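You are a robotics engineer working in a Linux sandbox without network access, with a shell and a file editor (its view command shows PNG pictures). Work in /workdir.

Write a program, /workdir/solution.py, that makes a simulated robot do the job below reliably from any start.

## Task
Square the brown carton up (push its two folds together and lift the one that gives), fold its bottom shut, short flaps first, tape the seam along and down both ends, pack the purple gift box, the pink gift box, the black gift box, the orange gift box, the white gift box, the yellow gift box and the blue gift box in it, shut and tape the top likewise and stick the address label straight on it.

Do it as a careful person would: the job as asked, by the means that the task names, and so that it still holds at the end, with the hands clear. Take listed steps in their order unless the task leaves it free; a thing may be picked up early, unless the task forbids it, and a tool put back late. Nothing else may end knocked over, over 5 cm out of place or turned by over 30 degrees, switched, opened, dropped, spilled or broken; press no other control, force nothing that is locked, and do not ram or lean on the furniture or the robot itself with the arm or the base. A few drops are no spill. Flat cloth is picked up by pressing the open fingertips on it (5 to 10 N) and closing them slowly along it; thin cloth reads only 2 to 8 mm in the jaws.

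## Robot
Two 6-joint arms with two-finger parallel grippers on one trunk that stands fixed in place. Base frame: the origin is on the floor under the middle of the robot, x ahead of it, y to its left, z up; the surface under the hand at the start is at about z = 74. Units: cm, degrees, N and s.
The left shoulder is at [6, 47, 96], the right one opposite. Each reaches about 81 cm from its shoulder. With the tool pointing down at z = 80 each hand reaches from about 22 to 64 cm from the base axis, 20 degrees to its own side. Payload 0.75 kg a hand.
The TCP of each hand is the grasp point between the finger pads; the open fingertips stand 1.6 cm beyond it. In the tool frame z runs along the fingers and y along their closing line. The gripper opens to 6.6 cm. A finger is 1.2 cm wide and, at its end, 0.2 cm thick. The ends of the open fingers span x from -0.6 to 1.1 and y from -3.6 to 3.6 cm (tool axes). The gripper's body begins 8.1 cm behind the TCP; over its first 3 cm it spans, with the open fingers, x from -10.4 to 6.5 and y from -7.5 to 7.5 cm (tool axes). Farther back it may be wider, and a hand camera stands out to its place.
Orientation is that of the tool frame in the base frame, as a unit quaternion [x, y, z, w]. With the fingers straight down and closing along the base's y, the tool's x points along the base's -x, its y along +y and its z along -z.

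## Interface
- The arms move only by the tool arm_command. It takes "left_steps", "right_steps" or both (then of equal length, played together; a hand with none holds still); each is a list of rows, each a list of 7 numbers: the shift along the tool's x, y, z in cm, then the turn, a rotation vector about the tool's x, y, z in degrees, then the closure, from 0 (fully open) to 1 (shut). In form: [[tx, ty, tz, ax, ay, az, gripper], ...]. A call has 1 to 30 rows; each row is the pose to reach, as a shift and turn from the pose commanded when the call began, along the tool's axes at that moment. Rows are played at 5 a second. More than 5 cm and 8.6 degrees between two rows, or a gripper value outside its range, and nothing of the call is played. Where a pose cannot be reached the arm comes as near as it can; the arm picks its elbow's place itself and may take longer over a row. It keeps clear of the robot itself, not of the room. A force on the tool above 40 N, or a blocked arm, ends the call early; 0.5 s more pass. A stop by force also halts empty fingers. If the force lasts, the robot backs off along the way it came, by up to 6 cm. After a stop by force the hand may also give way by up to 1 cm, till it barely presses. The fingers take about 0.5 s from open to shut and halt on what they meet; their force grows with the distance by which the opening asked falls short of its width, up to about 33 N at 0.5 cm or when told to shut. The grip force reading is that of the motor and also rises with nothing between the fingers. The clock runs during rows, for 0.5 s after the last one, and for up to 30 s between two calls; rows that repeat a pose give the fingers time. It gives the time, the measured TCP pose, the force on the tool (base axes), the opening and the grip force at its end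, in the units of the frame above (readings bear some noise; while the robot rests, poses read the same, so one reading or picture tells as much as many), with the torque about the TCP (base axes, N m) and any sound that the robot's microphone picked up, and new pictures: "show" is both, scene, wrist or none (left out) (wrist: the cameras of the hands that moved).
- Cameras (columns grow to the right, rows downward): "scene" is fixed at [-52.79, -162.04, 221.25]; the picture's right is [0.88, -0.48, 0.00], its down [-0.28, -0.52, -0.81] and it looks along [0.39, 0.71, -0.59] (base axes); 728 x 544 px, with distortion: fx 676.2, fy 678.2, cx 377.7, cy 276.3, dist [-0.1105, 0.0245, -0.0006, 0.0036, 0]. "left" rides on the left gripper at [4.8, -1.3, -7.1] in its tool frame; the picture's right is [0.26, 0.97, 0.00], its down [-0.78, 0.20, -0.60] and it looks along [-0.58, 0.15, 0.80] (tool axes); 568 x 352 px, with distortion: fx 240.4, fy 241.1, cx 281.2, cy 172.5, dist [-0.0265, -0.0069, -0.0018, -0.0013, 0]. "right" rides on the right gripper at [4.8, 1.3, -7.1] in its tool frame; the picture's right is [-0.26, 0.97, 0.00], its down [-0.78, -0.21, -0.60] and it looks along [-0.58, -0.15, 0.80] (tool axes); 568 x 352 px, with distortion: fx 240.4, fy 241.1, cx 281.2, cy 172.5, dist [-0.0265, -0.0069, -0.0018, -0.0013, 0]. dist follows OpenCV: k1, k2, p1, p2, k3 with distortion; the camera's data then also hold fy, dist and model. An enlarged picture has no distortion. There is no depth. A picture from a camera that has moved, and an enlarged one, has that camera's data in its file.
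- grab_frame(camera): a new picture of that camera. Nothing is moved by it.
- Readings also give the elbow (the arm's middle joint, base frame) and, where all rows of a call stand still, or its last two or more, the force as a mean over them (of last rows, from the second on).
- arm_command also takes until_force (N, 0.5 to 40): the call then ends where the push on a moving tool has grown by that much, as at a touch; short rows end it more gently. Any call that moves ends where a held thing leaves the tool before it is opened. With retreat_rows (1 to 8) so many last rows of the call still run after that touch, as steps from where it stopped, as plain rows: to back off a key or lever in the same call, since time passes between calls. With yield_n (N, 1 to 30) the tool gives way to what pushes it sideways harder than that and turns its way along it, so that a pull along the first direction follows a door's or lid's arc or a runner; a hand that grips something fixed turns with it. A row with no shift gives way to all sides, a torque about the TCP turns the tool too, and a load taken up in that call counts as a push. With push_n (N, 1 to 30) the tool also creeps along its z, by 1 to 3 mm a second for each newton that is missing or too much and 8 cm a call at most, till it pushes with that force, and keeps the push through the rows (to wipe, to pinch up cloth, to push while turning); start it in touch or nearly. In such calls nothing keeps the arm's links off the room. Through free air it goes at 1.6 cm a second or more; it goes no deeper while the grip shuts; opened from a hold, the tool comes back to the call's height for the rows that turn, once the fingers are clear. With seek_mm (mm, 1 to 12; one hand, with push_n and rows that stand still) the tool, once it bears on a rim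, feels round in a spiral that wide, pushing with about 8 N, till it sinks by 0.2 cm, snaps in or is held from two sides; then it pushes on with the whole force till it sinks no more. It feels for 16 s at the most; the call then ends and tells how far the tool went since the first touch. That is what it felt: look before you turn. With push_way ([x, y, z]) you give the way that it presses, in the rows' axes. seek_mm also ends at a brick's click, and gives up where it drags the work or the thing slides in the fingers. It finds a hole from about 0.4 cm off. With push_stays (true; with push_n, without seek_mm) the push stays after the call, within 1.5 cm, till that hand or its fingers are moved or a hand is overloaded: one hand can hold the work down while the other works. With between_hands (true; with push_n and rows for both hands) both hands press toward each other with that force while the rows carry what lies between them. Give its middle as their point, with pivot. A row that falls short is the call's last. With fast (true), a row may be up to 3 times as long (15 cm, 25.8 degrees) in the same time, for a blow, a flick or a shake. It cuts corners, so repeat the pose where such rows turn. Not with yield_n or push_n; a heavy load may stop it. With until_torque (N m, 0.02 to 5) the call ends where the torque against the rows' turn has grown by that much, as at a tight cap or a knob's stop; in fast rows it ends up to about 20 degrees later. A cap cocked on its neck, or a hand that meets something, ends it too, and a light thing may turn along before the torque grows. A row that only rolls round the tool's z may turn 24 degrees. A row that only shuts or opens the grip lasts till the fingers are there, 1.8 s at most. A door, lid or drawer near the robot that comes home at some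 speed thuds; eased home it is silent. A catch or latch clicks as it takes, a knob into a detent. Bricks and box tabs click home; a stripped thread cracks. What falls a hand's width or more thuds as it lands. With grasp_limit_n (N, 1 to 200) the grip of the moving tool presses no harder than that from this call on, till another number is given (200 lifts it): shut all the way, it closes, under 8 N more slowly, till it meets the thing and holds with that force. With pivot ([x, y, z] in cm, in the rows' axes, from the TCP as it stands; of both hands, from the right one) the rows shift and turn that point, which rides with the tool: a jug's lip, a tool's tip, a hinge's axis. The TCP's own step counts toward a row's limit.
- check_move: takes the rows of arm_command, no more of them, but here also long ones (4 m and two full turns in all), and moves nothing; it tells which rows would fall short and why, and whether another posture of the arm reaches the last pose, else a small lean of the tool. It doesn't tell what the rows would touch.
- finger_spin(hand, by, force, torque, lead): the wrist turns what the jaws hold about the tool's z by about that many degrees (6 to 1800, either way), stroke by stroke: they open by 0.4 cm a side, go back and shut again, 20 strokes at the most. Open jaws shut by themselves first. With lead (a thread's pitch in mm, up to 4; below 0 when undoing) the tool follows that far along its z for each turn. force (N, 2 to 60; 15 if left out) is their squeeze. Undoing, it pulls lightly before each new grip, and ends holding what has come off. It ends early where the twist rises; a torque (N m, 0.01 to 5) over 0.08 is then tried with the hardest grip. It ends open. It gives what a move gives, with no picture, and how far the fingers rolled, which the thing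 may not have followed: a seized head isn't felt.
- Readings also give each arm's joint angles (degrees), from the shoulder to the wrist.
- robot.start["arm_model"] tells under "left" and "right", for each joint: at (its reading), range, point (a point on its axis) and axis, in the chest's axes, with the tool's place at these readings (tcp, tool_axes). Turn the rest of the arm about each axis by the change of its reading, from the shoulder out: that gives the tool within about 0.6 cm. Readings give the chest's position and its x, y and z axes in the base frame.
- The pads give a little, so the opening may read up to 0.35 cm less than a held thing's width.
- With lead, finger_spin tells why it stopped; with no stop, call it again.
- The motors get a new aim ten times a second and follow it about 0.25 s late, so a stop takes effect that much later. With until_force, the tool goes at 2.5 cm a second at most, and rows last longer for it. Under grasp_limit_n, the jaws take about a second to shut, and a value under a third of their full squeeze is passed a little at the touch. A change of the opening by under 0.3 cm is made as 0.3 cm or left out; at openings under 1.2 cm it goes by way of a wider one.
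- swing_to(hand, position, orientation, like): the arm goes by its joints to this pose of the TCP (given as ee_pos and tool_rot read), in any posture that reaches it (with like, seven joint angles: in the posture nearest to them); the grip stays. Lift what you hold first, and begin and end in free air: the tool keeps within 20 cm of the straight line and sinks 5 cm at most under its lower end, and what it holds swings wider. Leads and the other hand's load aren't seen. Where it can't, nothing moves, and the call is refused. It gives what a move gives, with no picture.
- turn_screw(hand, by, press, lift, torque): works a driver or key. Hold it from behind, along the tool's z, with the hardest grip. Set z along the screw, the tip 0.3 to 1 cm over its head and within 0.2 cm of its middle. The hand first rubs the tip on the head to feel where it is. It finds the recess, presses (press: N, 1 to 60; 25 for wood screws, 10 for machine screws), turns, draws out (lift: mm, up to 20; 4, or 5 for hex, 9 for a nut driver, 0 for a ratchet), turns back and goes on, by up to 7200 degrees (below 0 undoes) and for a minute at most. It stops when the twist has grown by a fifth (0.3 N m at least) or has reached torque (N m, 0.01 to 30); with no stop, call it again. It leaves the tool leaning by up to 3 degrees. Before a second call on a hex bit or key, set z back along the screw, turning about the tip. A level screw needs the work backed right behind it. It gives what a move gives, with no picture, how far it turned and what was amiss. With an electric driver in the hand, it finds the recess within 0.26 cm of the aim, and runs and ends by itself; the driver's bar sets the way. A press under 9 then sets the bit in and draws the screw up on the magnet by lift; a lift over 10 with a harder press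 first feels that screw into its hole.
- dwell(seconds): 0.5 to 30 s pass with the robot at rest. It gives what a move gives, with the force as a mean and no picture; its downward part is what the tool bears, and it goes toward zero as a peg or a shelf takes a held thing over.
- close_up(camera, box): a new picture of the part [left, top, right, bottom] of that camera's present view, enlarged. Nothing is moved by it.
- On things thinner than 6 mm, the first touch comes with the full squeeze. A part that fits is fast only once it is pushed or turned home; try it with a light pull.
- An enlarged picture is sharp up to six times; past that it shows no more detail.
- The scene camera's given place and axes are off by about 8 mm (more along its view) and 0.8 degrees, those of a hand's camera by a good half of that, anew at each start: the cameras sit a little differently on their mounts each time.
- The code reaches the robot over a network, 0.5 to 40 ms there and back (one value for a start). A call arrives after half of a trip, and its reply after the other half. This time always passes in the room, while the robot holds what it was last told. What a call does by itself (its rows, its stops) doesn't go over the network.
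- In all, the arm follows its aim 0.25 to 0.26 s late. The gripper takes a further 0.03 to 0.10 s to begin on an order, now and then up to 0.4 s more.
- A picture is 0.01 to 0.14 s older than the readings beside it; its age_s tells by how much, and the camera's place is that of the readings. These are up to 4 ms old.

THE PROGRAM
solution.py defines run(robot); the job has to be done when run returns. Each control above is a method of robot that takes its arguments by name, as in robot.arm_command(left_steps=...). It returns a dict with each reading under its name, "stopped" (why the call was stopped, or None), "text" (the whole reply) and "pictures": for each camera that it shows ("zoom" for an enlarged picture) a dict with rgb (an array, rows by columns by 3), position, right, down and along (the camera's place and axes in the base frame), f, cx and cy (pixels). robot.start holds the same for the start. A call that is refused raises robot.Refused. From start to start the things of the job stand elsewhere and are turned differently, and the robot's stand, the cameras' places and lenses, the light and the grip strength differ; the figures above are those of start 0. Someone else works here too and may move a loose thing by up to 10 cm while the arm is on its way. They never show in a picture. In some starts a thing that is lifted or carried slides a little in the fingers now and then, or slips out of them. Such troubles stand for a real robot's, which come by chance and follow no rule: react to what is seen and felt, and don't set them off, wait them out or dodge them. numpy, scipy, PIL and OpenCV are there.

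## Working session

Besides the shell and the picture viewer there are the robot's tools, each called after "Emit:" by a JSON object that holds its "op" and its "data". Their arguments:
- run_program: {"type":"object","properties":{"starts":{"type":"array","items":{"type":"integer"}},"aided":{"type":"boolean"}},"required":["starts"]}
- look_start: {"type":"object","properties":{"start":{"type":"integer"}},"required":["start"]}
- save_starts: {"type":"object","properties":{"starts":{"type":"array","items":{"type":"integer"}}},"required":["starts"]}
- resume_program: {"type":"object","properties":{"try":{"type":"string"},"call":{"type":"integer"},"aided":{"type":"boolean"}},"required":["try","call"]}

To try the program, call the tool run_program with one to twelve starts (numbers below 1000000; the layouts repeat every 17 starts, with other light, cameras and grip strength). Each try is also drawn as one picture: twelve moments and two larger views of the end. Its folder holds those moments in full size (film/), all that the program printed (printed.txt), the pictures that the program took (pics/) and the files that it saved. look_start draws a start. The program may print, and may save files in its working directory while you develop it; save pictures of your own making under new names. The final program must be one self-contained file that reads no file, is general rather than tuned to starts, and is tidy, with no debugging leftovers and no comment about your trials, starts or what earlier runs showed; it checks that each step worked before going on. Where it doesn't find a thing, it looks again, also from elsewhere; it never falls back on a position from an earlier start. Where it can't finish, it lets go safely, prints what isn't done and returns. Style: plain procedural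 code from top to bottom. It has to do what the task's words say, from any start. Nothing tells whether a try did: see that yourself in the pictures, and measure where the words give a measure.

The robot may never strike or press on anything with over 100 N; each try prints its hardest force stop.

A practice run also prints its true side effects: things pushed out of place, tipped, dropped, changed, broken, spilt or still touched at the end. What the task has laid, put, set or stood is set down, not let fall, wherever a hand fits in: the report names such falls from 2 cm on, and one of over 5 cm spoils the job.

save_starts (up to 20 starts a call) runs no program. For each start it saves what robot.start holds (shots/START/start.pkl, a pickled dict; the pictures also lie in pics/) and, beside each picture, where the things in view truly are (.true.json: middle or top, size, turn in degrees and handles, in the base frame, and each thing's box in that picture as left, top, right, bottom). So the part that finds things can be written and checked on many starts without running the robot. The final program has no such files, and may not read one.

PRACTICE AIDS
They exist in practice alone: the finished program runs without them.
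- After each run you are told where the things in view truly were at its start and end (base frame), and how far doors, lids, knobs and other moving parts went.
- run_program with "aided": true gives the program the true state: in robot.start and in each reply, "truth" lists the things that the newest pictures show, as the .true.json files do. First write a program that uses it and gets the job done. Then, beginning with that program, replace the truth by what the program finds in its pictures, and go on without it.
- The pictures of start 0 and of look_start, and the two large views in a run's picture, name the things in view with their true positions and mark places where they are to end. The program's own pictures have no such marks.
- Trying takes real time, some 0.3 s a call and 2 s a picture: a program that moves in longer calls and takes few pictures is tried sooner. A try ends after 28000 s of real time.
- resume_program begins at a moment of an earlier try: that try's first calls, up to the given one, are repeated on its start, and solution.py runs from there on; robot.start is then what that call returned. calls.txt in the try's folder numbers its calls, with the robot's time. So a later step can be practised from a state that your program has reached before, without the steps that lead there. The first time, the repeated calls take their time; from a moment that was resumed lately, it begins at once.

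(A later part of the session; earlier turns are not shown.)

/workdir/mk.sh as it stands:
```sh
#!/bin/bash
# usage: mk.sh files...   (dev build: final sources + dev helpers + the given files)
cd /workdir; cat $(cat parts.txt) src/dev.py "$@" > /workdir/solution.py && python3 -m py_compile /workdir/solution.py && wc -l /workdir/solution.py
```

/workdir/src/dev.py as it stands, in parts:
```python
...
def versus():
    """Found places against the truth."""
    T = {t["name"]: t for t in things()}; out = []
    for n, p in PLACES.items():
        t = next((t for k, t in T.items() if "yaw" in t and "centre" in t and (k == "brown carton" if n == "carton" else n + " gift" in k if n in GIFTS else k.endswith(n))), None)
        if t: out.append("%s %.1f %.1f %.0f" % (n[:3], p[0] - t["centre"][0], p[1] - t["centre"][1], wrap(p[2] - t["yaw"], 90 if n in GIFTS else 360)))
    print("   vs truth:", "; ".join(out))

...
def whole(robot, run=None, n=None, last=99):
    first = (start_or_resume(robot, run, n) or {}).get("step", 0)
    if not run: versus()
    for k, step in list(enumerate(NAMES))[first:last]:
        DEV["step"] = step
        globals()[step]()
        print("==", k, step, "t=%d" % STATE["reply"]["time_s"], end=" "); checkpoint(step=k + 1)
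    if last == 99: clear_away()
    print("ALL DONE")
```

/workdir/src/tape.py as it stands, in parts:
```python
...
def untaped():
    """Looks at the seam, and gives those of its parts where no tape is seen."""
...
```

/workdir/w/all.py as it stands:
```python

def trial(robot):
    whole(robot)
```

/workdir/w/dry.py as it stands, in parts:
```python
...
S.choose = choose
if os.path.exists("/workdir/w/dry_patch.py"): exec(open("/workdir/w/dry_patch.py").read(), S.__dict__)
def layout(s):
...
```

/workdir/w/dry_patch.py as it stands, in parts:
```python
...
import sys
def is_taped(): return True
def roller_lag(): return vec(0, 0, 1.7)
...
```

```bash
cd /workdir && cat src/carton.py src/setup.py src/flaps.py
```

```text
# ---------------------------------------------------------------- the opened carton

# Its frame: x along the seam, toward the right arm; z toward the flaps that are being worked on.
HALF, SHORT_HINGE, FLAP, BOARD = vec(12.15, 8.7, 5.05), 4.7, 8.6, 0.175
TOP = HALF[2] + BOARD
FLAPS = dict(near=Y, far=-Y, lefthand=X, righthand=-X)
SHELL = ("walls", *FLAPS)
CARTON = dict(lying=True, bottom=False, taped=False, numbers=np.zeros(8))


def upright_pose(x, y, yaw):
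    return flat_pose(x, y, yaw, TABLE + HALF[2] + (BOARD if CARTON["bottom"] else FLAP))


def carton_pose(x, y, yaw, shear=0.0):
    """The middle of the carton. Lying, it is placed by the wall that it lies on."""
    if CARTON["lying"]:
        return flat_pose(x, y, yaw) @ pose(rot_y(shear) @ UP * HALF[1] + BOARD * UP, rot_x(90))
    return upright_pose(x, y, yaw)


def carton_now():
    return carton_pose(*CARTON["numbers"][:4])


def in_carton(place, margin=0.0):
    """Tells if the carton stands on its bottom and this place lies within its walls."""
    inside = np.abs(apply(inv(carton_now()), (*place[:2], TABLE))[:2]) < HALF[:2] + margin
    return CARTON["bottom"] and not CARTON["lying"] and inside.all()


def hinge_of(flap, shear=0.0):
    """The frame of a flap's crease in the carton's frame, with y inward; and half its length."""
    inward, skew = FLAPS[flap], rot_z(-shear)
    if inward[1]:
        return pose(-skew @ inward * HALF[1] + HALF[2] * UP, tool_axes(UP, inward)), HALF[0]
    return pose(-inward * HALF[0] + SHORT_HINGE * UP, tool_axes(UP, skew @ inward)), HALF[1]


def carton_parts(x, y, yaw, shear, *angles):
    C, parts = carton_pose(x, y, yaw, shear), dict(walls=[])
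    for flap, angle in zip(FLAPS, angles):
        H, half = hinge_of(flap, shear)
        parts[flap] = [block(C @ H @ pose((0, 0, 0), rot_x(-angle)), (0.25 - half, -BOARD, 0), (half - 0.25, BOARD, FLAP))]
        parts["walls"].append(block(C @ H, (-half, -BOARD, -2 * H[2, 3] - FLAP * (not CARTON["bottom"])), (half, BOARD, 0)))
    if CARTON["bottom"]:
        parts["walls"].append(block(C, -HALF - (0, 0, BOARD), HALF * (1, 1, -1) + (0, 0, 3 * BOARD)))
    return parts


def carton_solids(*numbers):
    return sum(carton_parts(*numbers).values(), [])


def index_of(name):
    return 3 + ("shear", *FLAPS).index(name)


def expect(**changes):
    """Notes what has been done to the carton: its place (x, y, yaw), its shear or the angles of its flaps."""
    numbers = CARTON["numbers"].copy()
    for name, value in changes.items():
        numbers[slice(3) if name == "place" else index_of(name)] = value
    CARTON["numbers"] = numbers
    ROOM.update(carton_parts(*numbers))


def angle_of(flap):
    return CARTON["numbers"][index_of(flap)]


def fit_carton(views, reach, unsure):
    """The carton's numbers as the views show them, and the share of its edges that are met. `unsure` gives ranges of angles."""
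    numbers, others = CARTON["numbers"], lying_about() + [block(carton_now(), (-13, -2.4, TOP), (13, 2.4, TOP + 0.2))] * CARTON["taped"]
    turns = np.linspace(-3, 3, 7) * reach ** 0.8 if reach < 10 else np.linspace(-42, 42, 15)
    numbers = search(views, carton_solids, varied(numbers, 2, turns), reach, max(0.6, reach / 9), others)[0]
    for name, (low, high) in unsure.items():
        index = index_of(name)
        numbers = search(views, carton_solids, varied(numbers, index, np.arange(low, high + 1, 4) - numbers[index]), 1.0 * (index == 3), 0.5, others)[0]
    return fit_edges(views, lambda x: carton_solids(*x), numbers, (1, 1, 3, 4, 6, 6, 6, 6), (7, 5, 3, 2), others=others)[::2]


def inspect(reach=3.0, instead=(), **unsure):
    """Looks at the carton with all cameras and notes how it stands: about as expected, or else in one of the other states."""
    states, fits = [dict(CARTON), *instead], []
    for bearing, tilt, further in ((0, 35, reach), (50, 30, 12.0), (-50, 30, 20.0)):
        middle = carton_now()[:3, 3] + 3 * UP
        views = [peek(hand, middle, bearing, tilt, distance=36) for hand in HANDS] + [zoom(middle, 22 + further)]
        for state in states:
            CARTON.update(state)
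            fits.append((*fit_carton(views, further, unsure), state))
        numbers, share, state = max(fits, key=lambda fit: fit[1])
        print("inspect", numbers.round(1), [round(fit[1], 2) for fit in fits])
        CARTON.update(dict(state, numbers=numbers) if share > 0.38 else states[0])
        expect()
        if share > 0.5:
            break
    if share <= 0.38:
        raise Trouble("the carton is not as it should be")
    return views


def glance(view, **unsure):
    """Notes how the carton has shifted, from this view and the scene camera's. Gives both."""
    views = [view, zoom(carton_now()[:3, 3], 26)]
    for reach in (3.0, 12.0):
        numbers, share = fit_carton(views, reach, unsure)
        print("glance", numbers.round(1), round(share, 2))
        if share > 0.35:
            expect(place=numbers[:3], **{name: numbers[index_of(name)] for name in unsure})
            return views
    return inspect(**unsure)


# ---------------------------------------------------------------- setting the carton up

DIAGONAL = -50.0


def workplace():
    return vec(max(37.0, STATE["edge"] + 8.5), -3.5, DIAGONAL)


def anvil_way(F, along):
    """The left hand, half open, standing on the table behind the left fold."""
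    T = F @ put(TIP, (-13.3, along - 0.6, -0.2), tool_axes(lean(X, 27), -Y))
    return [shifted(T, 10 * UP), shifted(T, 2 * UP), T]


def pusher(F, along, flip, x, z, slope=12.0):
    """The open right hand with the inside of its rear finger's tip at this place of the carton's cross-section."""
    return F @ put((0.25, 3.3 * flip, 1.6), (x, along, z), tool_axes(lean(-X, slope), flip * X))


def pusher_way(F, along, flip, first=2.0, push=3.2):
    """The right hand comes down beside the right fold, and carries it on an arc from this angle of the wall to past upright."""
    fold = lambda angle: vec(10.6 + 17 * np.cos(np.radians(angle)), 0.3 + 17 * np.sin(np.radians(angle)))
    x, z = fold(first) + (2.8, -0.2)
    way = [pusher(F, along, flip, x, z + rise, np.interp(first, (20, 120), (12, 45))) for rise in (8 if first < 8 else 4, 2, 0)]
    for angle in np.linspace(first, 100, 24):
        x, z = fold(angle) + unit((-13.4, 0.3) - fold(angle)) * np.interp(angle, (2, 30, 60, 120), (push, 0.8 * push, 1.6, 1.2))
        way.append(pusher(F, along, flip, x, z, np.interp(angle, (20, 120), (12, 45))))
    return way


def fold_places(F, ignore):
    """Where along the folds the hands have the most room, and how much."""
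    options = []
    for along in (0, -2, 2, -4, 4):
        left = rate("left", [anvil_way(F, np.clip(along, -3, 3))], ignore)
        right = rate("right", [pusher_way(F, along, flip) for flip in (1, -1)], ignore)
        options.append((min(left[0], right[0]) - 0.05 * abs(along), along))
    return max(options)


def drag_ways(hand, F, G):
    """A shut hand bears on the flat carton with the back of a finger, and takes it from F to G."""
    ways = []
    for way_in in (SIDE[hand] * X, Y, unit(Y + SIDE[hand] * X)):
        for flip in (1, -1):
            T = put(TIP, (7 - 11 * SIDE[hand], 0, -0.1), tool_axes(lean(way_in, 25), flip * way_in))
            ways.append([shifted(F @ T, 6 * UP)] + [blend(F, G, t) @ T for t in (0, 0.5, 1)] + [shifted(G @ T, 6 * UP)])
    return ways


def squaring_place():
    """The nearest place for the flat carton where it can be squared and stood up."""
    now, fixed, best = PLACES["carton"], ("carton", "table", *GIFTS, *HANDS), (-99, None)
    rim = [(x, y, z) for x in range(-12, 30, 2) for y in (-13.3, -6.5, 0, 6.5, 13.3) for z in (1, 5)]
    places = [vec(*(now[:2] + shift[:2] + 8.5 * (heading(now[2]) - heading(yaw))[:2]), yaw) for shift in disc(7.5, 1.5) for yaw in (now[2], -82, -90)]
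    for place in sorted(places, key=lambda place: np.linalg.norm((place - now) / (1, 1, 4))):
        G, cost = flat_pose(*place), 0.2 * far_off(place) + 0.03 * np.linalg.norm((place - now) / (1, 1, 4))
        merit = min(ruler(blocks_but(fixed))(np.column_stack([apply(G, rim), np.zeros(len(rim))])).min() / 2, 0.8)
        if merit - cost > best[0]:
            merit = min(merit, fold_places(G, fixed)[0])
        if merit - cost > best[0]:
            merit = min(merit, rate("left", standing_ways(carton_pose(*place), workplace()), fixed)[0])
        best = max(best, (merit - cost, place), key=lambda item: item[0])
    return best[1]


def make_room(place):
    """Moves the gift boxes that lie where the hands or the carton will have to be, or that the carton would hide."""
    F, G, W = flat_pose(*PLACES["carton"]), flat_pose(*place), flat_pose(*workplace())
    busy = [block(G, (-22, -6.5, 0), (35, 6.5, 9)), block(W, (-14.5, -11, 0), (14.5, 11, 9)), block(W @ pose((0, 0, 0), rot_z(-40)), (-14.5, -11, 0), (14.5, 11, 9))]
    if far_off(place):
        busy += [block(blend(F, G, t), (-12, -13.5, 0), (29, 13.5, 9)) for t in (0.5, 1)]
    busy.append(block(np.eye(4), (40, -20, TABLE), (80, 16, TABLE + 9)))
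    for name in sorted(GIFTS, key=lambda name: -np.hypot(*(PLACES[name] - PLACES["carton"])[:2])):
        if ruler(busy)(vec(*PLACES[name][:2], TABLE + 2, 3.3)[None]).min() < 0:
            move_aside(name, busy)


def far_off(place):
    return np.hypot(*(place - PLACES["carton"])[:2]) > 1.4 or abs(place[2] - PLACES["carton"][2]) > 4


def find_flat():
    F = flat_pose(*PLACES["carton"])
    find_again("left", "carton", [peek(hand, apply(F, (x, 0, 1)), tilt=10) for hand, x in zip(HANDS, (-8, 25))] + [zoom(apply(F, (8, 0, 0)), 24)])


def lay_ready():
    """Slides the flat carton to where there is room to square it."""
    find_flat()
    place = squaring_place()
    for attempt in range(3):
        make_room(place)
        if not far_off(place):
            return
        for hand in HANDS:
            fingers(hand, 1.0)
        F, G = flat_pose(*PLACES["carton"]), flat_pose(*place)
        left, right = set_out_both({hand: drag_ways(hand, F, G) for hand in HANDS}, ("carton", "table"))
        move(left[1:], right[1:], cm=1.0)
        note("carton", place)
        find_flat()


def break_folds(F, along, flip, height, firm):
    """Pushes the flat carton's folds together with this force and lifts the right one a little.
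    Gives the rest of the hand's way; None if no fold gave."""
    beside = pusher_way(F, along, flip)[2]
    land("right", shifted(beside, -1.3 * UP))
    rise = np.clip(at("right")[2, 3] - beside[2, 3] + height, -0.7, 0.7)
    move(right=shifted(beside, rise * UP), cm=0.5)
    for push in np.arange(2.0, 5.0, 0.4):
        way = [shifted(T, rise * UP) for T in pusher_way(F, along, flip, push=push)]
        if not move(right=way[3], cm=0.7) or np.hypot(*STATE["reply"]["right_wrist_force"][:2]) > firm:
            break
    pressed = lag("right") @ F[:3, 0]
    if move(right=way[4:12]) and lag("right") @ F[:3, 0] < pressed + 0.3:
        return way[12:]
    move(right=way[10:1:-1])
    move(right=way[0])
    return None


def press_over(F, way):
    """Carries the right fold on till the walls lean as far as they go, and keeps them so till the creases have yielded."""
    move(right=way)
    for _ in range(12):
        if lag("right")[2] < 1.5 and np.linalg.norm(STATE["reply"]["right_wrist_force"]) < 21:
            move(right=shifted(goal("right"), F[:3, :3] @ (-0.1, 0, -0.55)), cm=0.6)
    call("dwell", seconds=15)
    move(right=[shifted(way[-1], F[:3, :3] @ shift) for shift in ((0, 0, 0), (4, 0, 2), (9, 0, 6), (12, 0, 10))], cm=1.5)


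def square():
    """Pushes the carton's two folds together till the right one rises, and so far over that it springs back to square."""
    expect(place=PLACES.pop("carton"), shear=88.0)
    del ROOM["carton"]
    for attempt in range(5):
        F, angle, ignore = flat_pose(*CARTON["numbers"][:3]), max(2.0, 90 - angle_of("shear")), (*SHELL, "table")
        fingers("left", 0.5)
        fingers("right", 0.0)
        along = fold_places(F, (*ignore, *HANDS))[1]
        left = set_out("left", [anvil_way(F, np.clip(along, -3, 3))], (*ignore, "right"), gap=1.0)
        flip = max((1, -1), key=lambda flip: rate("right", [pusher_way(F, along, flip, angle)], (*ignore, "left"), gap=1.0)[0])
        way = set_out("right", [pusher_way(F, along, flip, angle)], (*ignore, "left"), gap=1.0)
        move(left[1], way[1])
        land("left", left[2])
        if angle < 8:
            way = break_folds(F, along, flip, 0.7 - 0.12 * attempt, 26 + 1.5 * attempt)
        else:
            move(right=way[2:4], cm=0.7)
            way = way[4:]
        if way:
            press_over(F, way)
        move(left=[shifted(goal("left"), F[:3, :3] @ shift) for shift in ((-1.5, 0, 2), (-6, 0, 16))])
        expect(place=(*apply(F, (5, 0, 0))[:2], CARTON["numbers"][2]), shear=0.0)
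        inspect(7.0, [dict(CARTON, numbers=numbers) for numbers in varied(CARTON["numbers"], 3, (20, 40, 88))], shear=(-20, 88))
        if angle_of("shear") < 9:
            return
    raise Trouble("the carton would not stay square")


def standing_way(C, S, flip, slant):
    """The left hand takes the upper long flap of the lying carton C and swings it up till it stands at S."""
    G = pose((-4.5, HALF[1], 11.2), tool_axes(rot_y(-slant) @ -UP, flip * Y))
    first = C @ pose(G[:3, 3], rot_x(-12) @ G[:3, :3])
    last = S @ pose(G[:3, 3], rot_x(-11) @ G[:3, :3])
    back = shifted(first, -6 * (C @ G)[:3, 2])
    way = [shifted(back, 6 * UP), back, first]
    for t in np.linspace(0, 1, 7):
        T, tilts = blend(first, last, t), np.radians(89 * t + vec(0, 4, 8))
        way.append(pose((*T[:2, 3], TABLE + 2 + (17.2 * np.cos(tilts) + (11.5 + S[2, 3] - TABLE) * np.sin(tilts)).max()), T[:3, :3]))
    return way + [shifted(S @ G, -0.3 * UP)]


def standing_ways(C, place):
    return [standing_way(C, upright_pose(*place), flip, slant) for slant in (25, 40, 55, 10) for flip in (1, -1)]


def stand_up():
    """Stands the lying carton up at the workplace, with the flaps that face the robot on top."""
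    for attempt in range(4):
        fingers("left", 0.0)
        stand_aside("right", upright_pose(*workplace())[None, :3, 3])
        way = set_out("left", standing_ways(carton_now(), workplace()), SHELL)
        move(left=way[1])
        move(left=way[2], cm=1.5)
        fingers("left", 1.0, 6, grasp_limit_n=200)
        move(left=way[3:], cm=1.5, degrees=4)
        fingers("left", 0.5)
        move(left=shifted(goal("left"), 7 * UP - 4 * goal("left")[:3, 2]))
        before = dict(CARTON)
        CARTON["lying"] = False
        expect(place=workplace())
        inspect(4.0, [before])
        if not CARTON["lying"]:
            return set_straight()
    raise Trouble("could not stand the carton up")


def set_straight():
    """Takes the standing carton by its near long flap, and draws it to the workplace if it is off."""
    for attempt in range(3):
        off = CARTON["numbers"][:3] - workplace()
        if np.hypot(*off[:2]) < 1.6 and abs(off[2]) < 4:
            return
        C, S = carton_now(), upright_pose(*workplace())
        grips = [hinge_of("near")[0] @ pose((0, 0, 0), rot_x(-angle_of("near"))) @ pose((0, 0, 6.8), tool_axes(lean(X, slant), flip * Y))
                 for slant in (0, 20, -20, 35, -35) for flip in (1, -1)]
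        fingers("right", 0.3)
        stand_aside("left", S[None, :3, 3])
        way = set_out("right", [[C @ G @ pose((0, 0, -6))] + [blend(C, S, t) @ G for t in (0, 0.33, 0.66, 1)] for G in grips], SHELL)
        move(right=way[1], cm=1.5)
        fingers("right", 1.0, 5, grasp_limit_n=200)
        move(right=way[2:], cm=1.0, degrees=3)
        fingers("right", 0.5)
        move(right=goal("right") @ pose((0, 0, -7)))
        expect(place=workplace())
        inspect(4.0)


def tipping_way(hand, C, L, flip, swing_):
    """A shut hand presses the back of a finger on an end wall, and rolls the carton from C onto its far wall, at L."""
    way_in = SIDE[hand] * X
    hold = lambda gap: put((0.25, flip * 0.2, 1.6), vec(0, -5.3, 0.3) - way_in * (HALF[0] + 0.3 + gap),
                           rot_x(swing_) @ tool_axes(lean(way_in, 28), flip * way_in))
    way = [shifted(C @ hold(3), 4 * UP), C @ hold(2), C @ hold(-0.8)]
    for t in np.linspace(0, 1, 10):
        B = blend(C, pose(L[:3, 3], L[:3, :3] @ rot_x(90)), t) @ pose((0, 0, 0), rot_x(-90 * t))
        low = apply(B, [(0, y, z) for y in (-8.9, 8.9) for z in (-13.7, 5.2)])[:, 2].min()
        way.append(shifted(B, (TABLE + 1.5 - low) * UP) @ hold(-0.8))
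    return way + [L @ hold(-0.8), L @ hold(2), shifted(L @ hold(3), 8 * UP)]


def tip_over():
    """Rolls the carton between both hands from its open top onto its side, with that top toward the robot."""
    place = vec(workplace()[0] + 4, -3, -90)
    for attempt in range(4):
        C, L = carton_now(), flat_pose(*place, TABLE + HALF[1] + BOARD) @ pose((0, 0, 0), rot_x(-90))
        for hand in HANDS:
            fingers(hand, 1.0)
        left, right = set_out_both({hand: [tipping_way(hand, C, L, flip, swing_) for swing_ in (60, 50) for flip in (1, -1)] for hand in HANDS}, SHELL)
        move(left[1], right[1], hold=2)
        move(left[2], right[2], cm=1.0)
        move(left[3:-3], right[3:-3], cm=2.0, degrees=4)
        move(left[-3:-1], right[-3:-1], cm=1.0)
        move(left[-1], right[-1])
        before = dict(CARTON)
        CARTON.update(lying=True, bottom=True, taped=False)
        expect(place=place, shear=0, **dict.fromkeys(FLAPS, 0))
        inspect(4.0, [before])
        if CARTON["lying"]:
            return
    raise Trouble("could not turn the carton over")


# ---------------------------------------------------------------- flaps

def on_flap(flap, angles, radii, along=0.0, side=1):
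    """Places for a fingertip beside a flap at these angles: outside it (side 1) or inside (-1), `along` the carton's x or y."""
    H = carton_now() @ hinge_of(flap, angle_of("shear"))[0]
    along *= np.cross(FLAPS[flap], UP).sum()
    return [apply(H, rot_x(-angle) @ (along, -0.5 * side, radius)) for angle, radius in np.broadcast(angles, radii)]


def inward(flap):
    return carton_now()[:3, :3] @ FLAPS[flap]


def short_way(flap, rolls, last, along=0.0):
    """A shut hand folds a short flap, and on into the carton; on the way it turns from the first roll to the second."""
    angles, way = np.linspace(min(angle_of(flap), 0) - 20, last, 20), []
    for angle, place in zip(angles, on_flap(flap, angles, np.interp(angles, (20, 80), (7.0, 6.0)), along)):
        axes = tool_axes(-UP, rot_z(np.interp(angle, (35, 100), rolls)) @ inward(flap))
        way.append(put(TIP, place, turn(np.cross(inward(flap), UP), np.interp(angle, (0, 90, 165), (30, 20, -12))) @ axes))
    return [shifted(way[0], 2 * UP - 2 * inward(flap))] + way


def back_out(way, flap):
    """The way back from a folded short flap."""
    return way[11:][::-1] + [shifted(way[11], 7 * UP - 2 * inward(flap))]


def crease_short_flaps():
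    """Folds both short flaps so far in that they stay shut."""
    for attempt in range(3):
        for hand in HANDS:
            fingers(hand, 1.0)
        ways = lambda hand, along: [short_way(hand + "hand", rolls, 170, along) for rolls in ((0, -58), (-180, -122))]
        along = max((0, -2, -4), key=lambda along: min(rate("right", ways("right", along), (*SHELL, "left"))[0], 0.8))
        left, right = set_out_both({hand: ways(hand, along) for hand in HANDS}, SHELL)
        move(left[1:], right[1:], cm=1.0)
        call("dwell", seconds=6)
        move(back_out(left, "lefthand"), back_out(right, "righthand"))
        expect(lefthand=92, righthand=92, shear=0)
        inspect(lefthand=(0, 110), righthand=(0, 110))
        if min(angle_of("lefthand"), angle_of("righthand")) > 84:
            return
    raise Trouble("the short flaps would not stay down")


def long_ways(flap, last=110):
    """A shut hand folds a long flap from outside, and ends bearing on it."""
    angles = np.linspace(min(angle_of(flap), 0) - 20, last, 16)
    ways = [[put(TIP, place, tool_axes(lean(rot_z(slant) @ inward(flap), slope), flip * np.cross(inward(flap), UP)))
             for place in on_flap(flap, angles, 6.0, -2.5)] for slope, slant in ((36, 0), (44, 0), (44, 15), (44, 30), (52, 30)) for flip in (1, -1)]
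    return [[shifted(way[0], 2 * UP - inward(flap))] + way for way in ways]


def holding_ways(first, along):
    """The open left hand brings the far flap down with one finger; the other one lands on the near flap."""
    ways = []
    for slope, slant, flip in [(slope, slant, flip) for slope in (48, 56) for slant in (38, 50) for flip in (1, -1)]:
        way_in = rot_z(slant) @ inward("far")
        across = np.cross(way_in, UP)
        way = [put(TIP, place + 3.45 * across, tool_axes(lean(way_in, slope), flip * across))
               for place in on_flap("far", np.linspace(first, 95, 8), 6.6, along)]
        ways.append([shifted(way[0], 3 * UP - 2 * way_in)] + way + [shifted(way[-1], -1.6 * UP)])
    return ways


def hold_both():
    """While the right hand keeps the near flap down, the left one takes over both long flaps."""
    tip, outward = apply(goal("right"), TIP), -inward("near")
    flatter = put(TIP, (*tip[:2], carton_now()[2, 3] + HALF[2] - 0.7), turn(np.cross(UP, outward), 18) @ goal("right")[:3, :3])
    move(shifted(goal("left"), 10 * UP - 5 * inward("far")), flatter)
    expect(near=90, far=45)
    fingers("left", 0.0)
    move(left=set_out("left", holding_ways(25, 8.5) + holding_ways(25, 7.0), SHELL, gap=0.5)[1:], cm=1.0)
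    expect(far=90)
    STATE["left"]["busy"] = True
    move(right=shifted(goal("right"), 10 * UP + 8 * outward))


def fold_long_flaps():
    """Folds both long flaps at once, so that the light carton stays where it is."""
    for hand in HANDS:
        fingers(hand, 1.0)
    left, right = set_out_both(dict(left=long_ways("far"), right=long_ways("near")), SHELL, gap=0.8)
    move(left[1:], right[1:], cm=1.0)
    hold_both()


def fold_short_top_flaps():
    """Creases the right short flap; the left one lies on the gift boxes and has to be held. Gives the left hand's pose over it."""
    for hand in HANDS:
        fingers(hand, 1.0)
    ignore = ("walls", "lefthand", "righthand")
    lefts = [short_way("lefthand", (roll, roll), 96, 4.0) for roll in (45, 65, -160, 20, -135)]
    rights = [short_way("righthand", (roll, roll), 170, along) for along in (3.0, 0.0, -3.0) for roll in (58, -58, 122, 40)]
    in_line = rate("right", rights[:8], (*ignore, "left"), gap=0.8)[0] > 0.4
    left, right = set_out_both(dict(left=lefts, right=rights[:8] if in_line else rights), ignore, gap=0.8)
    move(left[1:], right[1:], cm=1.0)
    call("dwell", seconds=10)
    move(right=back_out(right, "righthand"))
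    clamp = put(TIP, apply(left[-1], TIP), turn(inward("lefthand") + 0.5 * inward("near"), -16) @ left[-1][:3, :3])
    move(left=[clamp, shifted(clamp, -2.2 * UP)], cm=0.7)
    expect(lefthand=98, righthand=96)
    return shifted(clamp, 12 * UP - 4 * inward("lefthand"))


def fold_top_flaps():
    """Folds the short flaps, then the near long one, which keeps them down, and last the far one."""
    for attempt in range(3):
        above = fold_short_top_flaps()
        set_out("right", long_ways("near"), SHELL, gap=0.8)
        glance(look("right"), righthand=(40, 110))
        if angle_of("righthand") > 82:
            way = set_out("right", long_ways("near"), SHELL, gap=0.8)
            if move(right=way[1:], cm=1.0):
                break
            move(right=way[::-1])
        move(left=above)
        inspect(6.0, near=(-70, 60), lefthand=(20, 110), righthand=(20, 110))
    else:
        raise Trouble("the top flaps would not go down")
    expect(near=90)
    move(left=above)
    move(left=set_out("left", long_ways("far"), SHELL, gap=0.8)[1:], cm=1.0)
    hold_both()
```

```bash
cd /workdir && python3 - <<'E'
import re
s=open('src/dev.py').read()
s=s.replace("    if not run: versus()\n","    if not run and robot.start.get('truth'): versus()\n")
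open('src/dev.py','w').write(s)
s=open('w/dry_patch.py').read()
s=s.replace("def is_taped(): return True","def untaped(): return []")
open('w/dry_patch.py','w').write(s)
E
./mk.sh && (OMP_NUM_THREADS=1 timeout 500 python3 -u w/dry.py 'DEV["tell"]=0.0; everything()' 0 5 2>&1 | grep -v '^   press' | cut -c1-250 | tail -20)
```

```text
2723 /workdir/solution.py
start 0 [slide [ 34.   3. -77.]->[ 36.   3. -77.]] (pink->[46. 48.])    press -9.6 -4.9 [0.  0.  1.7] 0.0
   slope (-6, -6) 0.9720985167344284
   slope (-2, 4) 0.967661909722465
[label (40, 0, 1)] ok 483 calls 63s
start 5 (black->[52. 42.])    press -9.6 -4.9 [0.  0.  1.7] 0.0
   slope (-6, -6) 0.9720985167344284
   slope (-2, 4) 0.967661909722465
[label (22, 0, 1)] ok 475 calls 75s
```

```bash
cd /workdir && cat src/gifts.py src/pack.py src/label.py
```

```text
# ---------------------------------------------------------------- gift boxes

GIFT_SQUEEZE = 16
SLOPES = (0, -15, 15, -30, 30, -42, 42, -52)


def lying_about(but=()):
    """The solids of the things on the table, which may hide something."""
    return solids_at({name: place for name, place in PLACES.items() if name not in but}) + stand_solids()


def look_around(hand, point, reach, style):
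    """Further views of a place: by this hand, and by the scene camera with the arms out of its way, as far as they are free."""
    views = [peek(hand, point, *style, distance=33)]
    if in_carton(point, reach - 3):
        views += [peek(hand, carton_now()[:3, 3], style[0] + bearing, tilt, distance=36) for bearing, tilt in ((0, 3), (70, 18), (-70, 18))]
    for arm in HANDS:
        if reach > 15 and not STATE[arm]["busy"]:
            views.append(peek(arm, point, -style[0], 20, distance=40))
            stand_aside(arm, point + disc(12, 6))
    return views + [zoom(point, reach + 5)]


def gifts_near(views, name, reach, carton, fallen):
    """The places of the loose gift boxes around where this one was. After a fall it may lie on its side, or in the carton."""
    was, lies = PLACES[name][:2], {tuple(PLACES[name][3:])}
    loose = [gift for gift in GIFTS if gift in PLACES and np.hypot(*(PLACES[gift][:2] - was)) < reach + 3]
    lies |= {tuple(PLACES[gift][3:]) for gift in loose} | ({(), (1,)} if fallen else set())
    if fallen and in_carton(was, reach):
        lies |= {(tipped, 4 * BOARD + layer * GIFT[2]) for tipped in (0, 1) for layer in range(3)}
    packed = [gift for gift in GIFTS if gift not in PLACES and max(map(len, lies)) > 1]
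    found = find_gifts(views, loose + packed, lying_about(but=loose) + carton, was, reach, sorted(lies))
    return {gift: found[gift] for gift in loose if gift in found}


def find_again(hand, name, views, fallen=False):
    """Finds a thing where it was or near there; failing that it looks from elsewhere. Tells how far it has moved."""
    was, carton = PLACES[name][:2], sum((ROOM.get(part, []) for part in SHELL), [])
    for reach, style in ((2.0, None), (13, None), (15, (0, 10, 0)), (20, (70, 30, 60)), (70, (-70, 30, -60)))[2 * fallen:]:
        if style:
            views = views + look_around(hand, vec(*was, TABLE + 2), reach, style)
        if name in GIFTS:
            found = gifts_near(views, name, reach, carton, fallen or reach > 15)
        elif name == "gun" and (fallen or reach > 15):
            found = {name: find_fallen_gun(views, lying_about(but=[name]) + carton) if reach > 15 else None}
        else:
            found = {name: find(views, name, lying_about(but=[name]) + carton, was, reach)}
        if found.get(name) is not None:
            for thing, place in found.items():
                note(thing, place)
            return np.hypot(*(PLACES[name][:2] - was))
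    raise Trouble("the %s is not to be found" % title(name))


def still_there(hand, name, views):
    """Looks once more at a thing that the hand is poised over, and tells if it has stayed within 2 cm of its place."""
    poised = STATE[hand]["q"]
    if find_again(hand, name, views) > 2.0:
        return False
    if STATE[hand]["q"] is not poised:
        travel(hand, poised)
    return True


def title(name):
    return name + " gift box" if name in GIFTS else dict(gun="tape gun", feeder="label feeder").get(name, name)


def gift_grip(slope, quarter, twist=0.0):
    """The tool's pose on a gift box, in the box's frame; the hand leans by `slope` to the side of its camera."""
    return put((0.25, 0, 0.8), (0, 0, GIFT[2] - 1.2), rot_z(90 * quarter + twist) @ rot_y(180 + slope))


def from_above(T, height):
    return [shifted(T, height * UP), T]


def grasp_ways(name, slope, twist=0):
    """The ways to a gift box, along the fingers, and up. A grip that is askew by `twist` turns the box on by as much before it rises."""
    x, y, yaw, *lie = PLACES[name]
    ways, depth = [], 8.0 * in_carton((x, y))
    for quarter, turned in [(quarter, turned) for quarter in range(4) for turned in (0, 180)[:1 + any(lie[:1])]]:
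        T, last = (gift_pose(x, y, yaw + turned + more, *lie) @ gift_grip(slope, quarter, twist) for more in (0, twist))
        ways.append([shifted(T, UP - (6 + depth) * T[:3, 2]), shifted(T, 0.5 * UP - 2.5 * T[:3, 2]), T, last, shifted(last, 7 * UP - depth * T[:3, 2])])
    return ways


def held_gift(hand, expected):
    """The pose of the gift box in the tool's frame, as the hand's camera shows it; None if the hand holds none."""
    if not 3.2 < opening(hand) < 5.6:
        return None
    T, view = at(hand), look(hand)
    held = lambda x: pose((x[0], 0, x[1])) @ expected @ pose((0, 0, 0), turn(expected[1, :3], x[2]))
    numbers, _, share = fit_edges([view], lambda x: gift_at(T @ held(x)), (0, 0, 0), (0.6, 0.5, 6), (20, 12, 7, 4, 3))
    return held(numbers) if share > 0.25 else expected


def close_on(hand, name, slope, twist=0):
    """Shuts the hand on a gift box, and gives its way; None if the box has been moved or is in the fingers' way."""
    fingers(hand, 0.0)
    set_out(hand, grasp_ways(name, slope, twist), [name], gap=0.8)
    if not still_there(hand, name, [look(hand)]):
        return None
    way = min(grasp_ways(name, slope, twist), key=lambda way: np.linalg.norm(rotvec(goal(hand)[:3, :3].T @ way[0][:3, :3])))
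    if move(**{hand: way[:3]}, cm=1.5) and lag(hand)[2] < 0.9:
        fingers(hand, 1.0, 5, grasp_limit_n=GIFT_SQUEEZE)
        return way
    move(**{hand: way[0]})
    find_again(hand, name, [], fallen=True)
    return None


def take_gift(hand, name, slope):
    """Picks the gift box up, and gives its pose in the tool's frame; None if it does not sit squarely in the fingers."""
    way = close_on(hand, name, slope)
    if way is None:
        return None
    if 3.2 < opening(hand) < 5.15:
        move(**{hand: way[4]})
        K = held_gift(hand, inv(gift_grip(slope, 0)))
        if K is not None:
            STATE[hand]["held"] = np.array([(*apply(K, (x, y, z)), 1.2) for x in (-1.5, 1.5) for y in (-1.5, 1.5) for z in (1.1, 2.7)])
            STATE[hand]["gift"] = name, K
            del PLACES[name], ROOM[name]
            return K
    let_go(hand, 0.0)
    find_again(hand, name, [], fallen=True)
    return None


def turn_gift(hand, name, slope, twist):
    """Turns a gift box where it stands with a grip that is askew, which is too weak to carry it by."""
    way = close_on(hand, name, slope, twist)
    if way is not None:
        move(**{hand: shifted(way[3], 0.2 * UP)}, degrees=3)
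        let_go(hand, 0.0)
        PLACES[name] = PLACES[name] + twist * (np.arange(len(PLACES[name])) == 2)
        find_again(hand, name, [look(hand)])


def let_go(hand, closure, rise=8.0):
    fingers(hand, closure)
    STATE[hand].update(held=np.zeros((0, 4)), load=None, gift=None)
    move(**{hand: shifted(goal(hand), rise * UP)}, cm=2.0)


def ways_down(hand, B):
    return [from_above(shifted(B, UP), 6)]


def setting_ways(hand, K, B, approach):
    """The tool's ways to set a gift box down at B, whichever side comes first; `approach` gives the box's, to 1 cm above."""
    return [[P @ pose((0, 0, 0), rot_z(90 * quarter)) @ inv(K) for P in way] for way in approach(hand, B) for quarter in range(4)]


def set_gift(hand, name, K, B, approach):
    """Sets the held gift box down at this pose. Tells if it stayed in the hand till then; if not, it is looked for."""
    merit, number, way, q = rate(hand, setting_ways(hand, K, B, approach), reach=8, gap=0.8)
    if merit < -1.2:
        raise Trouble("the %s hand cannot set the %s down" % (hand, title(name)))
    STATE[hand]["halted"] = B
    travel(hand, q)
    seen = held_gift(hand, K)
    if seen is not None:
        way = [T @ K @ inv(seen) for T in way]
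        if move(**{hand: way}, cm=1.5):
            T = shifted(way[-1], -lag(hand).clip(-0.5, 0.5) * (1, 1, 0))
            move(**{hand: shifted(T, -1.35 * UP)}, cm=0.6)
    kept = opening(hand) > 3.2
    let_go(hand, 0.1, 3.5)
    move(**{hand: [T for T in way[::-1] if T[2, 3] > goal(hand)[2, 3]]})
    if not kept:
        print("LOST", name)
        PLACES[name] = vec(*STATE[hand]["halted"][:2, 3], 0)
        find_again(hand, name, [], fallen=True)
    return kept


def free_spots(hand, name, busy):
    """Places on the table that are free and handy for this hand, the nearest first."""
    spots = PLAN[::8, ::8].reshape(-1, 3) + TABLE * UP
    room = ruler(blocks_but((name, "table")) + busy)(np.column_stack([spots + 6 * UP, np.full(len(spots), 3.0)])).min(0)
    out = np.linalg.norm((spots - SHOULDER[hand])[:, :2], axis=1)
    good = (room > 4.5) & (spots[:, 0] > STATE["edge"] + 5) & (out > 26) & (out < 56) & (np.abs(spots[:, 1]) < 53)
    cost = np.linalg.norm(spots[:, :2] - PLACES[name][:2], axis=1) + 3 * np.maximum(out - 46, 0) - 3 * np.minimum(room, 7)
    return spots[good][np.argsort(cost[good])]


def hand_for(name):
    return HANDS[int(PLACES[name][1] < -0.8)]


def roomiest_grip(name):
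    """The hand, the slope and the twist with the most room at this gift box. Slopes beyond the usual ones take a tipped box from above."""
    def merit(grip):
        hand, slope, twist = grip
        room = rate(hand, grasp_ways(name, slope, twist), (name, other(hand)), gap=0.8)[0]
        return min(room, 0.6 if slope in SLOPES else 0.2) - abs(slope) / 500

    hands, tipped = HANDS if in_carton(PLACES[name]) else [hand_for(name)], any(PLACES[name][3:4])
    for hand in hands:
        fingers(hand, 0.0)
    square_ = max(((hand, slope, 0) for hand in hands for slope in SLOPES + (75, 90, 105, -75, -90, -105) * tipped), key=merit)
    if tipped or merit(square_) > -0.1:
        return square_
    return max([square_] + [(hand, slope, twist) for hand in hands for slope in SLOPES for twist in (12, -12, 20, -20)], key=merit)


def move_aside(name, busy):
    """Puts a gift box upright on a free and handy place, off these blocks. One that lies on its side where the hand
    has no room to lean is first brought out as it lies."""
    for attempt in range(7):
        hand, slope, twist = roomiest_grip(name)
        if rate(hand, grasp_ways(name, slope, twist), [name], gap=0.8)[0] < 0.5:
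            stand_aside(other(hand), vec(*PLACES[name][:2], TABLE)[None])
        if twist:
            turn_gift(hand, name, slope, twist)
            continue
        lies = [(0,)] if slope in SLOPES else [(-45, 1), (-135, 1)]
        places = [vec(*spot_[:2], bearing_of(spot_ - SHOULDER[hand]) + yaw, *tipped) for spot_ in free_spots(hand, name, busy)[:40] for yaw, *tipped in lies]
        grips = [gift_pose(*place) @ gift_grip(slope if slope in SLOPES else min(SLOPES), quarter) for place in places for quarter in range(4)]
        room, number = rate(hand, [from_above(T, 7) for T in grips], [name])[:2]
        if room < 0:
            raise Trouble("there is no room for the %s" % title(name))
        K = take_gift(hand, name, slope)
        if K is not None and set_gift(hand, name, K, gift_pose(*places[number // 4]), ways_down):
            note(name, places[number // 4])
            find_again(hand, name, [look(hand)])
            if len(PLACES[name]) == 3:
                return
    raise Trouble("could not move the %s" % title(name))


# ---------------------------------------------------------------- packing

# Places in the carton, and the layer. They leave room for the right short flap to swing down.
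BERTHS = ((-4.6, 3.2, 0), (-4.6, -3.2, 0), (2.0, 3.2, 0), (2.0, -3.2, 0), (-5.5, 3.2, 1), (-5.5, -3.2, 1), (-0.2, 0.0, 1))
FLOOR = 3 * BOARD - HALF[2]


def splay_ways(flap):
    """A shut hand bends a long flap outward from inside."""
    ways = []
    for slope, slant, flip in [(slope, slant, flip) for slope in (8, 14) for slant in (0, 0.2, 0.35) for flip in (1, -1)]:
        axes = tool_axes(lean(inward(flap), slope) + slant * inward("lefthand"), flip * inward("lefthand"))
        way = [put(TIP, place, axes) for place in on_flap(flap, np.linspace(22, -85, 12), 6.5, -3.0, -1)]
        ways.append([shifted(way[0], 5 * UP)] + way + [shifted(way[-1], 13 * UP)])
    return ways


def splay_long_flaps():
    """Bends both long flaps outward at once, to make room for the hands."""
    for hand in HANDS:
        fingers(hand, 1.0)
    left, right = set_out_both(dict(left=splay_ways("far"), right=splay_ways("near")), ("walls", "near", "far"), gap=0.8)
    move(left[1:-1], right[1:-1], cm=1.0)
    call("dwell", seconds=4)
    move(left[-1], right[-1])
    expect(near=-42, far=-42)
    inspect(near=(-70, 10), far=(-70, 10))


def ways_in(hand, B):
    """A gift box's ways from over the open carton to B. It leans toward the shoulder, and slides to the left at the last."""
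    C = carton_now()
    axis, beside = np.cross(UP, SHOULDER[hand] - C[:3, 3]), B[:3, 3] + 1.5 * C[:3, 0]
    places = [C[:3, 3] + 14.5 * UP, vec(*(0.6 * beside + 0.4 * C[:3, 3])[:2], C[2, 3] + 6), beside + 4.8 * UP, beside + UP, B[:3, 3] + UP]
    return [[pose(place + 0.05 * tilt * UP, turn(axis, tilt) @ B[:3, :3]) for place, tilt in zip(places, (last + more, last + more / 3, last + more / 5, last, last))]
            for last in (0, 4, 8, 12) for more in (10, 22)]


def berth_pose(name):
    x, y, layer = BERTHS[GIFTS.index(name)]
    return carton_now() @ pose((x, y, FLOOR + layer * GIFT[2]))


def packing_grip(name):
    """The hand and the slope that suit both the gift box's place and its berth best, after their merit."""
    hand = hand_for(name)
    fingers(hand, 0.2)
    stand_aside(other(hand), carton_now()[None, :3, 3])
    setting = lambda slope: rate(hand, setting_ways(hand, inv(gift_grip(slope, 0)), berth_pose(name), ways_in), reach=8, gap=0.8)[0]
    merits = [(min(rate(hand, grasp_ways(name, slope), [name], gap=0.8)[0], 0.5) + min(setting(slope), 0.3) - abs(slope) / 300, hand, slope) for slope in SLOPES[:5]]
    return max(merits)


def lies_in(hand, name):
    """Notes how the carton has shifted, and tells if the gift box shows in its berth; if not, it is looked for on the table."""
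    for bearing, tilt in ((0, 5), (60, 20), (-60, 20)):
        views = glance(peek(hand, berth_pose(name)[:3, 3], bearing, tilt, distance=34))
        B = berth_pose(name)
        model = lambda x: gift_at(shifted(B, x[:3]) @ pose((0, 0, 0), rot_z(x[3])))
        numbers, _, share = max((fit_edges(views, model, (*shift, 0), (1, 1, 0.5, 8), (12, 8, 5, 3), others=blocks_but([name])) for shift in disc(1.5, 1.5)),
                                key=lambda fit: fit[2])
        print("packed", name, numbers.round(1), round(share, 2))
        if share > 0.35:
            ROOM.update({gift: gift_at(berth_pose(gift)) for gift in GIFTS if gift not in PLACES})
            return True
    PLACES[name] = vec(*B[:2, 3], 0)
    find_again(hand, name, [], fallen=True)
    return False


def pack(name):
    for attempt in range(7):
        merit, hand, slope = packing_grip(name) if len(PLACES[name]) == 3 else (-1, None, None)
        if merit < 0:
            move_aside(name, [])
            merit, hand, slope = packing_grip(name)
        K = take_gift(hand, name, slope)
        if K is not None and set_gift(hand, name, K, berth_pose(name), ways_in) and lies_in(hand, name):
            return
    raise Trouble("could not pack the %s" % title(name))


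def pack_all():
    splay_long_flaps()
    for name in GIFTS:
        pack(name)
    for name in GIFTS:
        del ROOM[name]
    inspect()


# ---------------------------------------------------------------- the label

# Its frame: at the end that the feeder offers, with x along it.
LABEL, NIP, LABEL_Y = vec(11.4, 7.6), 1.5, 3.7


def label_solids(L, bends):
    """The label in thirds, each bent down from the one before."""
    solids = []
    for bend in bends:
        L = L @ pose((0, 0, 0), rot_y(bend))
        solids.append(block(L, (0, -LABEL[1] / 2, 0), (LABEL[0] / 3, LABEL[1] / 2, 0.02)))
        L = L @ pose((LABEL[0] / 3, 0, 0))
    return solids


def label_grip(pitch, slant, flip):
    return put(TIP, (NIP, 0, 0), tool_axes(rot_z(slant) @ lean(X, 90 - pitch), flip * UP))


def offered_label(pulled=0.0, aside=0.0, yaw=0.0, bend=0.0):
    """The label on the feeder, drawn out so far: its solids, and its frame."""
    far = flat_pose(*PLACES["feeder"]) @ pose((aside, 3.1 - pulled, 7.5), rot_z(yaw - 90))
    solids = label_solids(far, (0, bend * np.clip(pulled / 3.8, 0, 1), bend))
    return solids, pose(solids[-1][0, 1:3].mean(0), far[:3, :3] @ rot_z(180))


def find_label():
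    """Looks how far the label has come out of the feeder."""
    point, views = apply(offered_label()[1], (2, 0, 0)), []
    for bearing, tilt in ((0, 20), (50, 40), (-50, 40)):
        views += [peek("left", point, bearing, tilt, distance=24), zoom(point, 14)]
        fits = [fit_edges(views, lambda x: offered_label(*x)[0], (pulled, 0, 0, bend), (1, 0.7, 5, 8), (16, 10, 6, 4, 3, 2))
                for pulled in np.arange(0, 7, 1.5) for bend in (3, 20)]
        numbers, _, share = max(fits, key=lambda fit: fit[2])
        print("offered", numbers.round(1), round(share, 2))
        if share > 0.4:
            return numbers
    raise Trouble("the label is lost")


def peeling_way(G, lie):
    L = offered_label(*lie)[1]
    back = shifted(L @ G, -4 * unit((L @ G)[:3, 2] * (1, 1, 0)))
    return [shifted(back, 5 * UP), back, L @ G] + [L @ pose((x, 0, z)) @ G for x, z in ((min(lie[0] - 6, -1), 1), (lie[0] - 10.5, 4), (lie[0] - 9, 12))]


def laying_way(G):
    """The label's far end lands first, and the fingers come down on an arc about it."""
    reach = LABEL[0] - NIP
    places = [vec(LABEL[0] / 2 - NIP - reach * np.cos(angle), LABEL_Y, TOP + reach * np.sin(angle)) for angle in np.radians((42, 32, 24, 16, 9, 5))]
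    return [carton_now() @ pose(place) @ G for place in [places[0] + 3 * UP] + places]


def carry_label(way, cm):
    """A label that bends may stop the move as if it were lost, so the hand goes on."""
    for T in way:
        if not move(left=T, cm=cm):
            move(left=T, cm=cm)


def held_label(style):
    """The left tool's pose on the label as the cameras show it, or None if the hand holds none."""
    L = at("left") @ inv(label_grip(0, *style[1:]))
    slid = lambda x: pose((x[0], x[1], 0), rot_z(x[2]))
    model = lambda x: label_solids(L @ slid(x) @ pose(x[5] * UP, rot_x(x[6])), (x[3], x[4], x[4] / 2))
    middle, views = apply(L, (5.7, 0, -1)), []
    for bearing, tilt in ((0, 25), (-40, 35), (40, 45)):
        views += [peek("right", middle, bearing, tilt, distance=24), zoom(middle, 14)]
        fits = [fit_edges(views, model, (0, 0, yaw, 0, 12, 0, 0), (0.7, 0.7, 6, 3, 8, 0.4, 3), (16, 10, 6, 4, 3, 2)) for yaw in (0, -10, 10)]
        numbers, _, share = max(fits, key=lambda fit: fit[2])
        print("label", numbers.round(1), round(share, 2))
        if share > 0.35:
            return inv(slid(numbers[:3] * (1, 1, abs(numbers[2]) > 3))) @ label_grip(*style)
    return None


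def take_label():
    """Peels the label off the feeder and brings it over the carton. Gives the left tool's pose on it."""
    styles = [(pitch, slant, flip) for slant in (0, -20, 20, -35, 35) for pitch in (22, 30, 40) for flip in (1, -1)]
    lie = np.zeros(4)
    for attempt in range(6):
        fingers("left", 0.6)
        stand_aside("right", carton_now()[None, :3, 3])
        fitting = [style for style in styles if rate("left", [laying_way(label_grip(*style))], SHELL)[0] > 0.3] or styles
        merit, number, _, q = rate("left", [peeling_way(label_grip(*style), lie) for style in fitting], ["feeder"], reach=8, gap=1.0)
        if merit < -0.3:
            break
        G = label_grip(*fitting[number])
        travel("left", q)
        if not (lie.any() or still_there("left", "feeder", [look("left"), zoom(vec(*PLACES["feeder"][:2], TABLE + 6), 14)])):
            continue
        way = peeling_way(G, lie)
        move(left=way[1])
        move(left=way[2], cm=1.0)
        fingers("left", 1.0, 5, grasp_limit_n=200)
        carry_label(way[3:], 1.2)
        STATE["left"]["held"] = np.array([(*apply(inv(G), (x, y, -0.55 * x)), 2.0) for x in (4, 9) for y in (-2.5, 2.5)])
        travel("left", choose("left", [laying_way(G)], SHELL)[1])
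        G = held_label(fitting[number])
        STATE["left"]["held"] = np.zeros((0, 4))
        if G is not None:
            return G
        lie = find_label()
    raise Trouble("could not peel the label off")


def dab(axes, x, y, depth=0.8):
    """The way of the shut right hand onto a place of the label."""
    return [carton_now() @ put(TIP, (x, LABEL_Y + y, TOP + z), axes) for z in (3, 1, -depth)]


def press_label(axes, places):
    for x, y in places:
        way = dab(axes, x, y)
        move(right=way[:2])
        move(right=way[2], cm=0.7, hold=2)
        move(right=way[0])


def label_lies():
    """Looks whether the label lies flat and straight on the carton's top."""
    views = inspect()
    C = carton_now() @ pose((0, LABEL_Y, TOP + 0.05), rot_z(180))
    model = lambda x: label_solids(C @ pose((x[0], x[1], 0), rot_z(x[2])) @ pose((-LABEL[0] / 2, 0, 0)), (0, 0, -x[3]))
    views.append(peek("left", C[:3, 3], 40, 45, distance=22))
    fits = [fit_edges(views, model, (x, y, 0, 0), (1, 1, 5, 10), (12, 8, 5, 3, 2)) for x in (0, -1.5, 1.5) for y in (0, -1.5, 1.5)]
    numbers, _, share = max(fits, key=lambda fit: fit[2])
    print("lies", numbers.round(1), round(share, 2))
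    return share > 0.35 and abs(numbers[2]) < 10 and numbers[3] < 11


def stick_label():
    """Lays the label on the far half of the top, has the right hand keep it there while the left lets go, and presses it on."""
    G = take_label()
    carry_label(laying_way(G), 0.7)
    fingers("right", 1.0)
    options = [tool_axes(lean(unit(Y - 0.4 * X), slope), flip * X) for slope in (25, 35, 45) for flip in (1, -1)]
    ways = [[shifted(dab(axes, 3.8, 0)[0], 3 * UP)] + dab(axes, 3.8, 2.6) + dab(axes, 0, 0) for axes in options]
    axes = carton_now()[:3, :3].T @ set_out("right", ways, SHELL)[0][:3, :3]
    press_label(axes, [(3.8, 0)])
    move(right=dab(axes, 0, 0), cm=0.8)
    fingers("left", 0.85)
    move(left=[shifted(goal("left"), rise * UP - back * inward("lefthand")) for back, rise in ((3.5, 0.7), (12, 9))], cm=1.0)
    move(right=dab(axes, 0, 0)[0])
    for attempt in range(2):
        press_label(axes, [(x, y) for x in (-3.8, 0, 3.8) for y in (0, -2.6, 2.6)])
        move(right=shifted(goal("right"), 6 * UP))
        if label_lies():
            return
        set_out("right", [dab(axes, 0, 0)[:1]])
    raise Trouble("the label does not lie flat and straight")
```

```bash
cd /workdir && ./mk.sh w/all.py
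```

```text
2726 /workdir/solution.py
```

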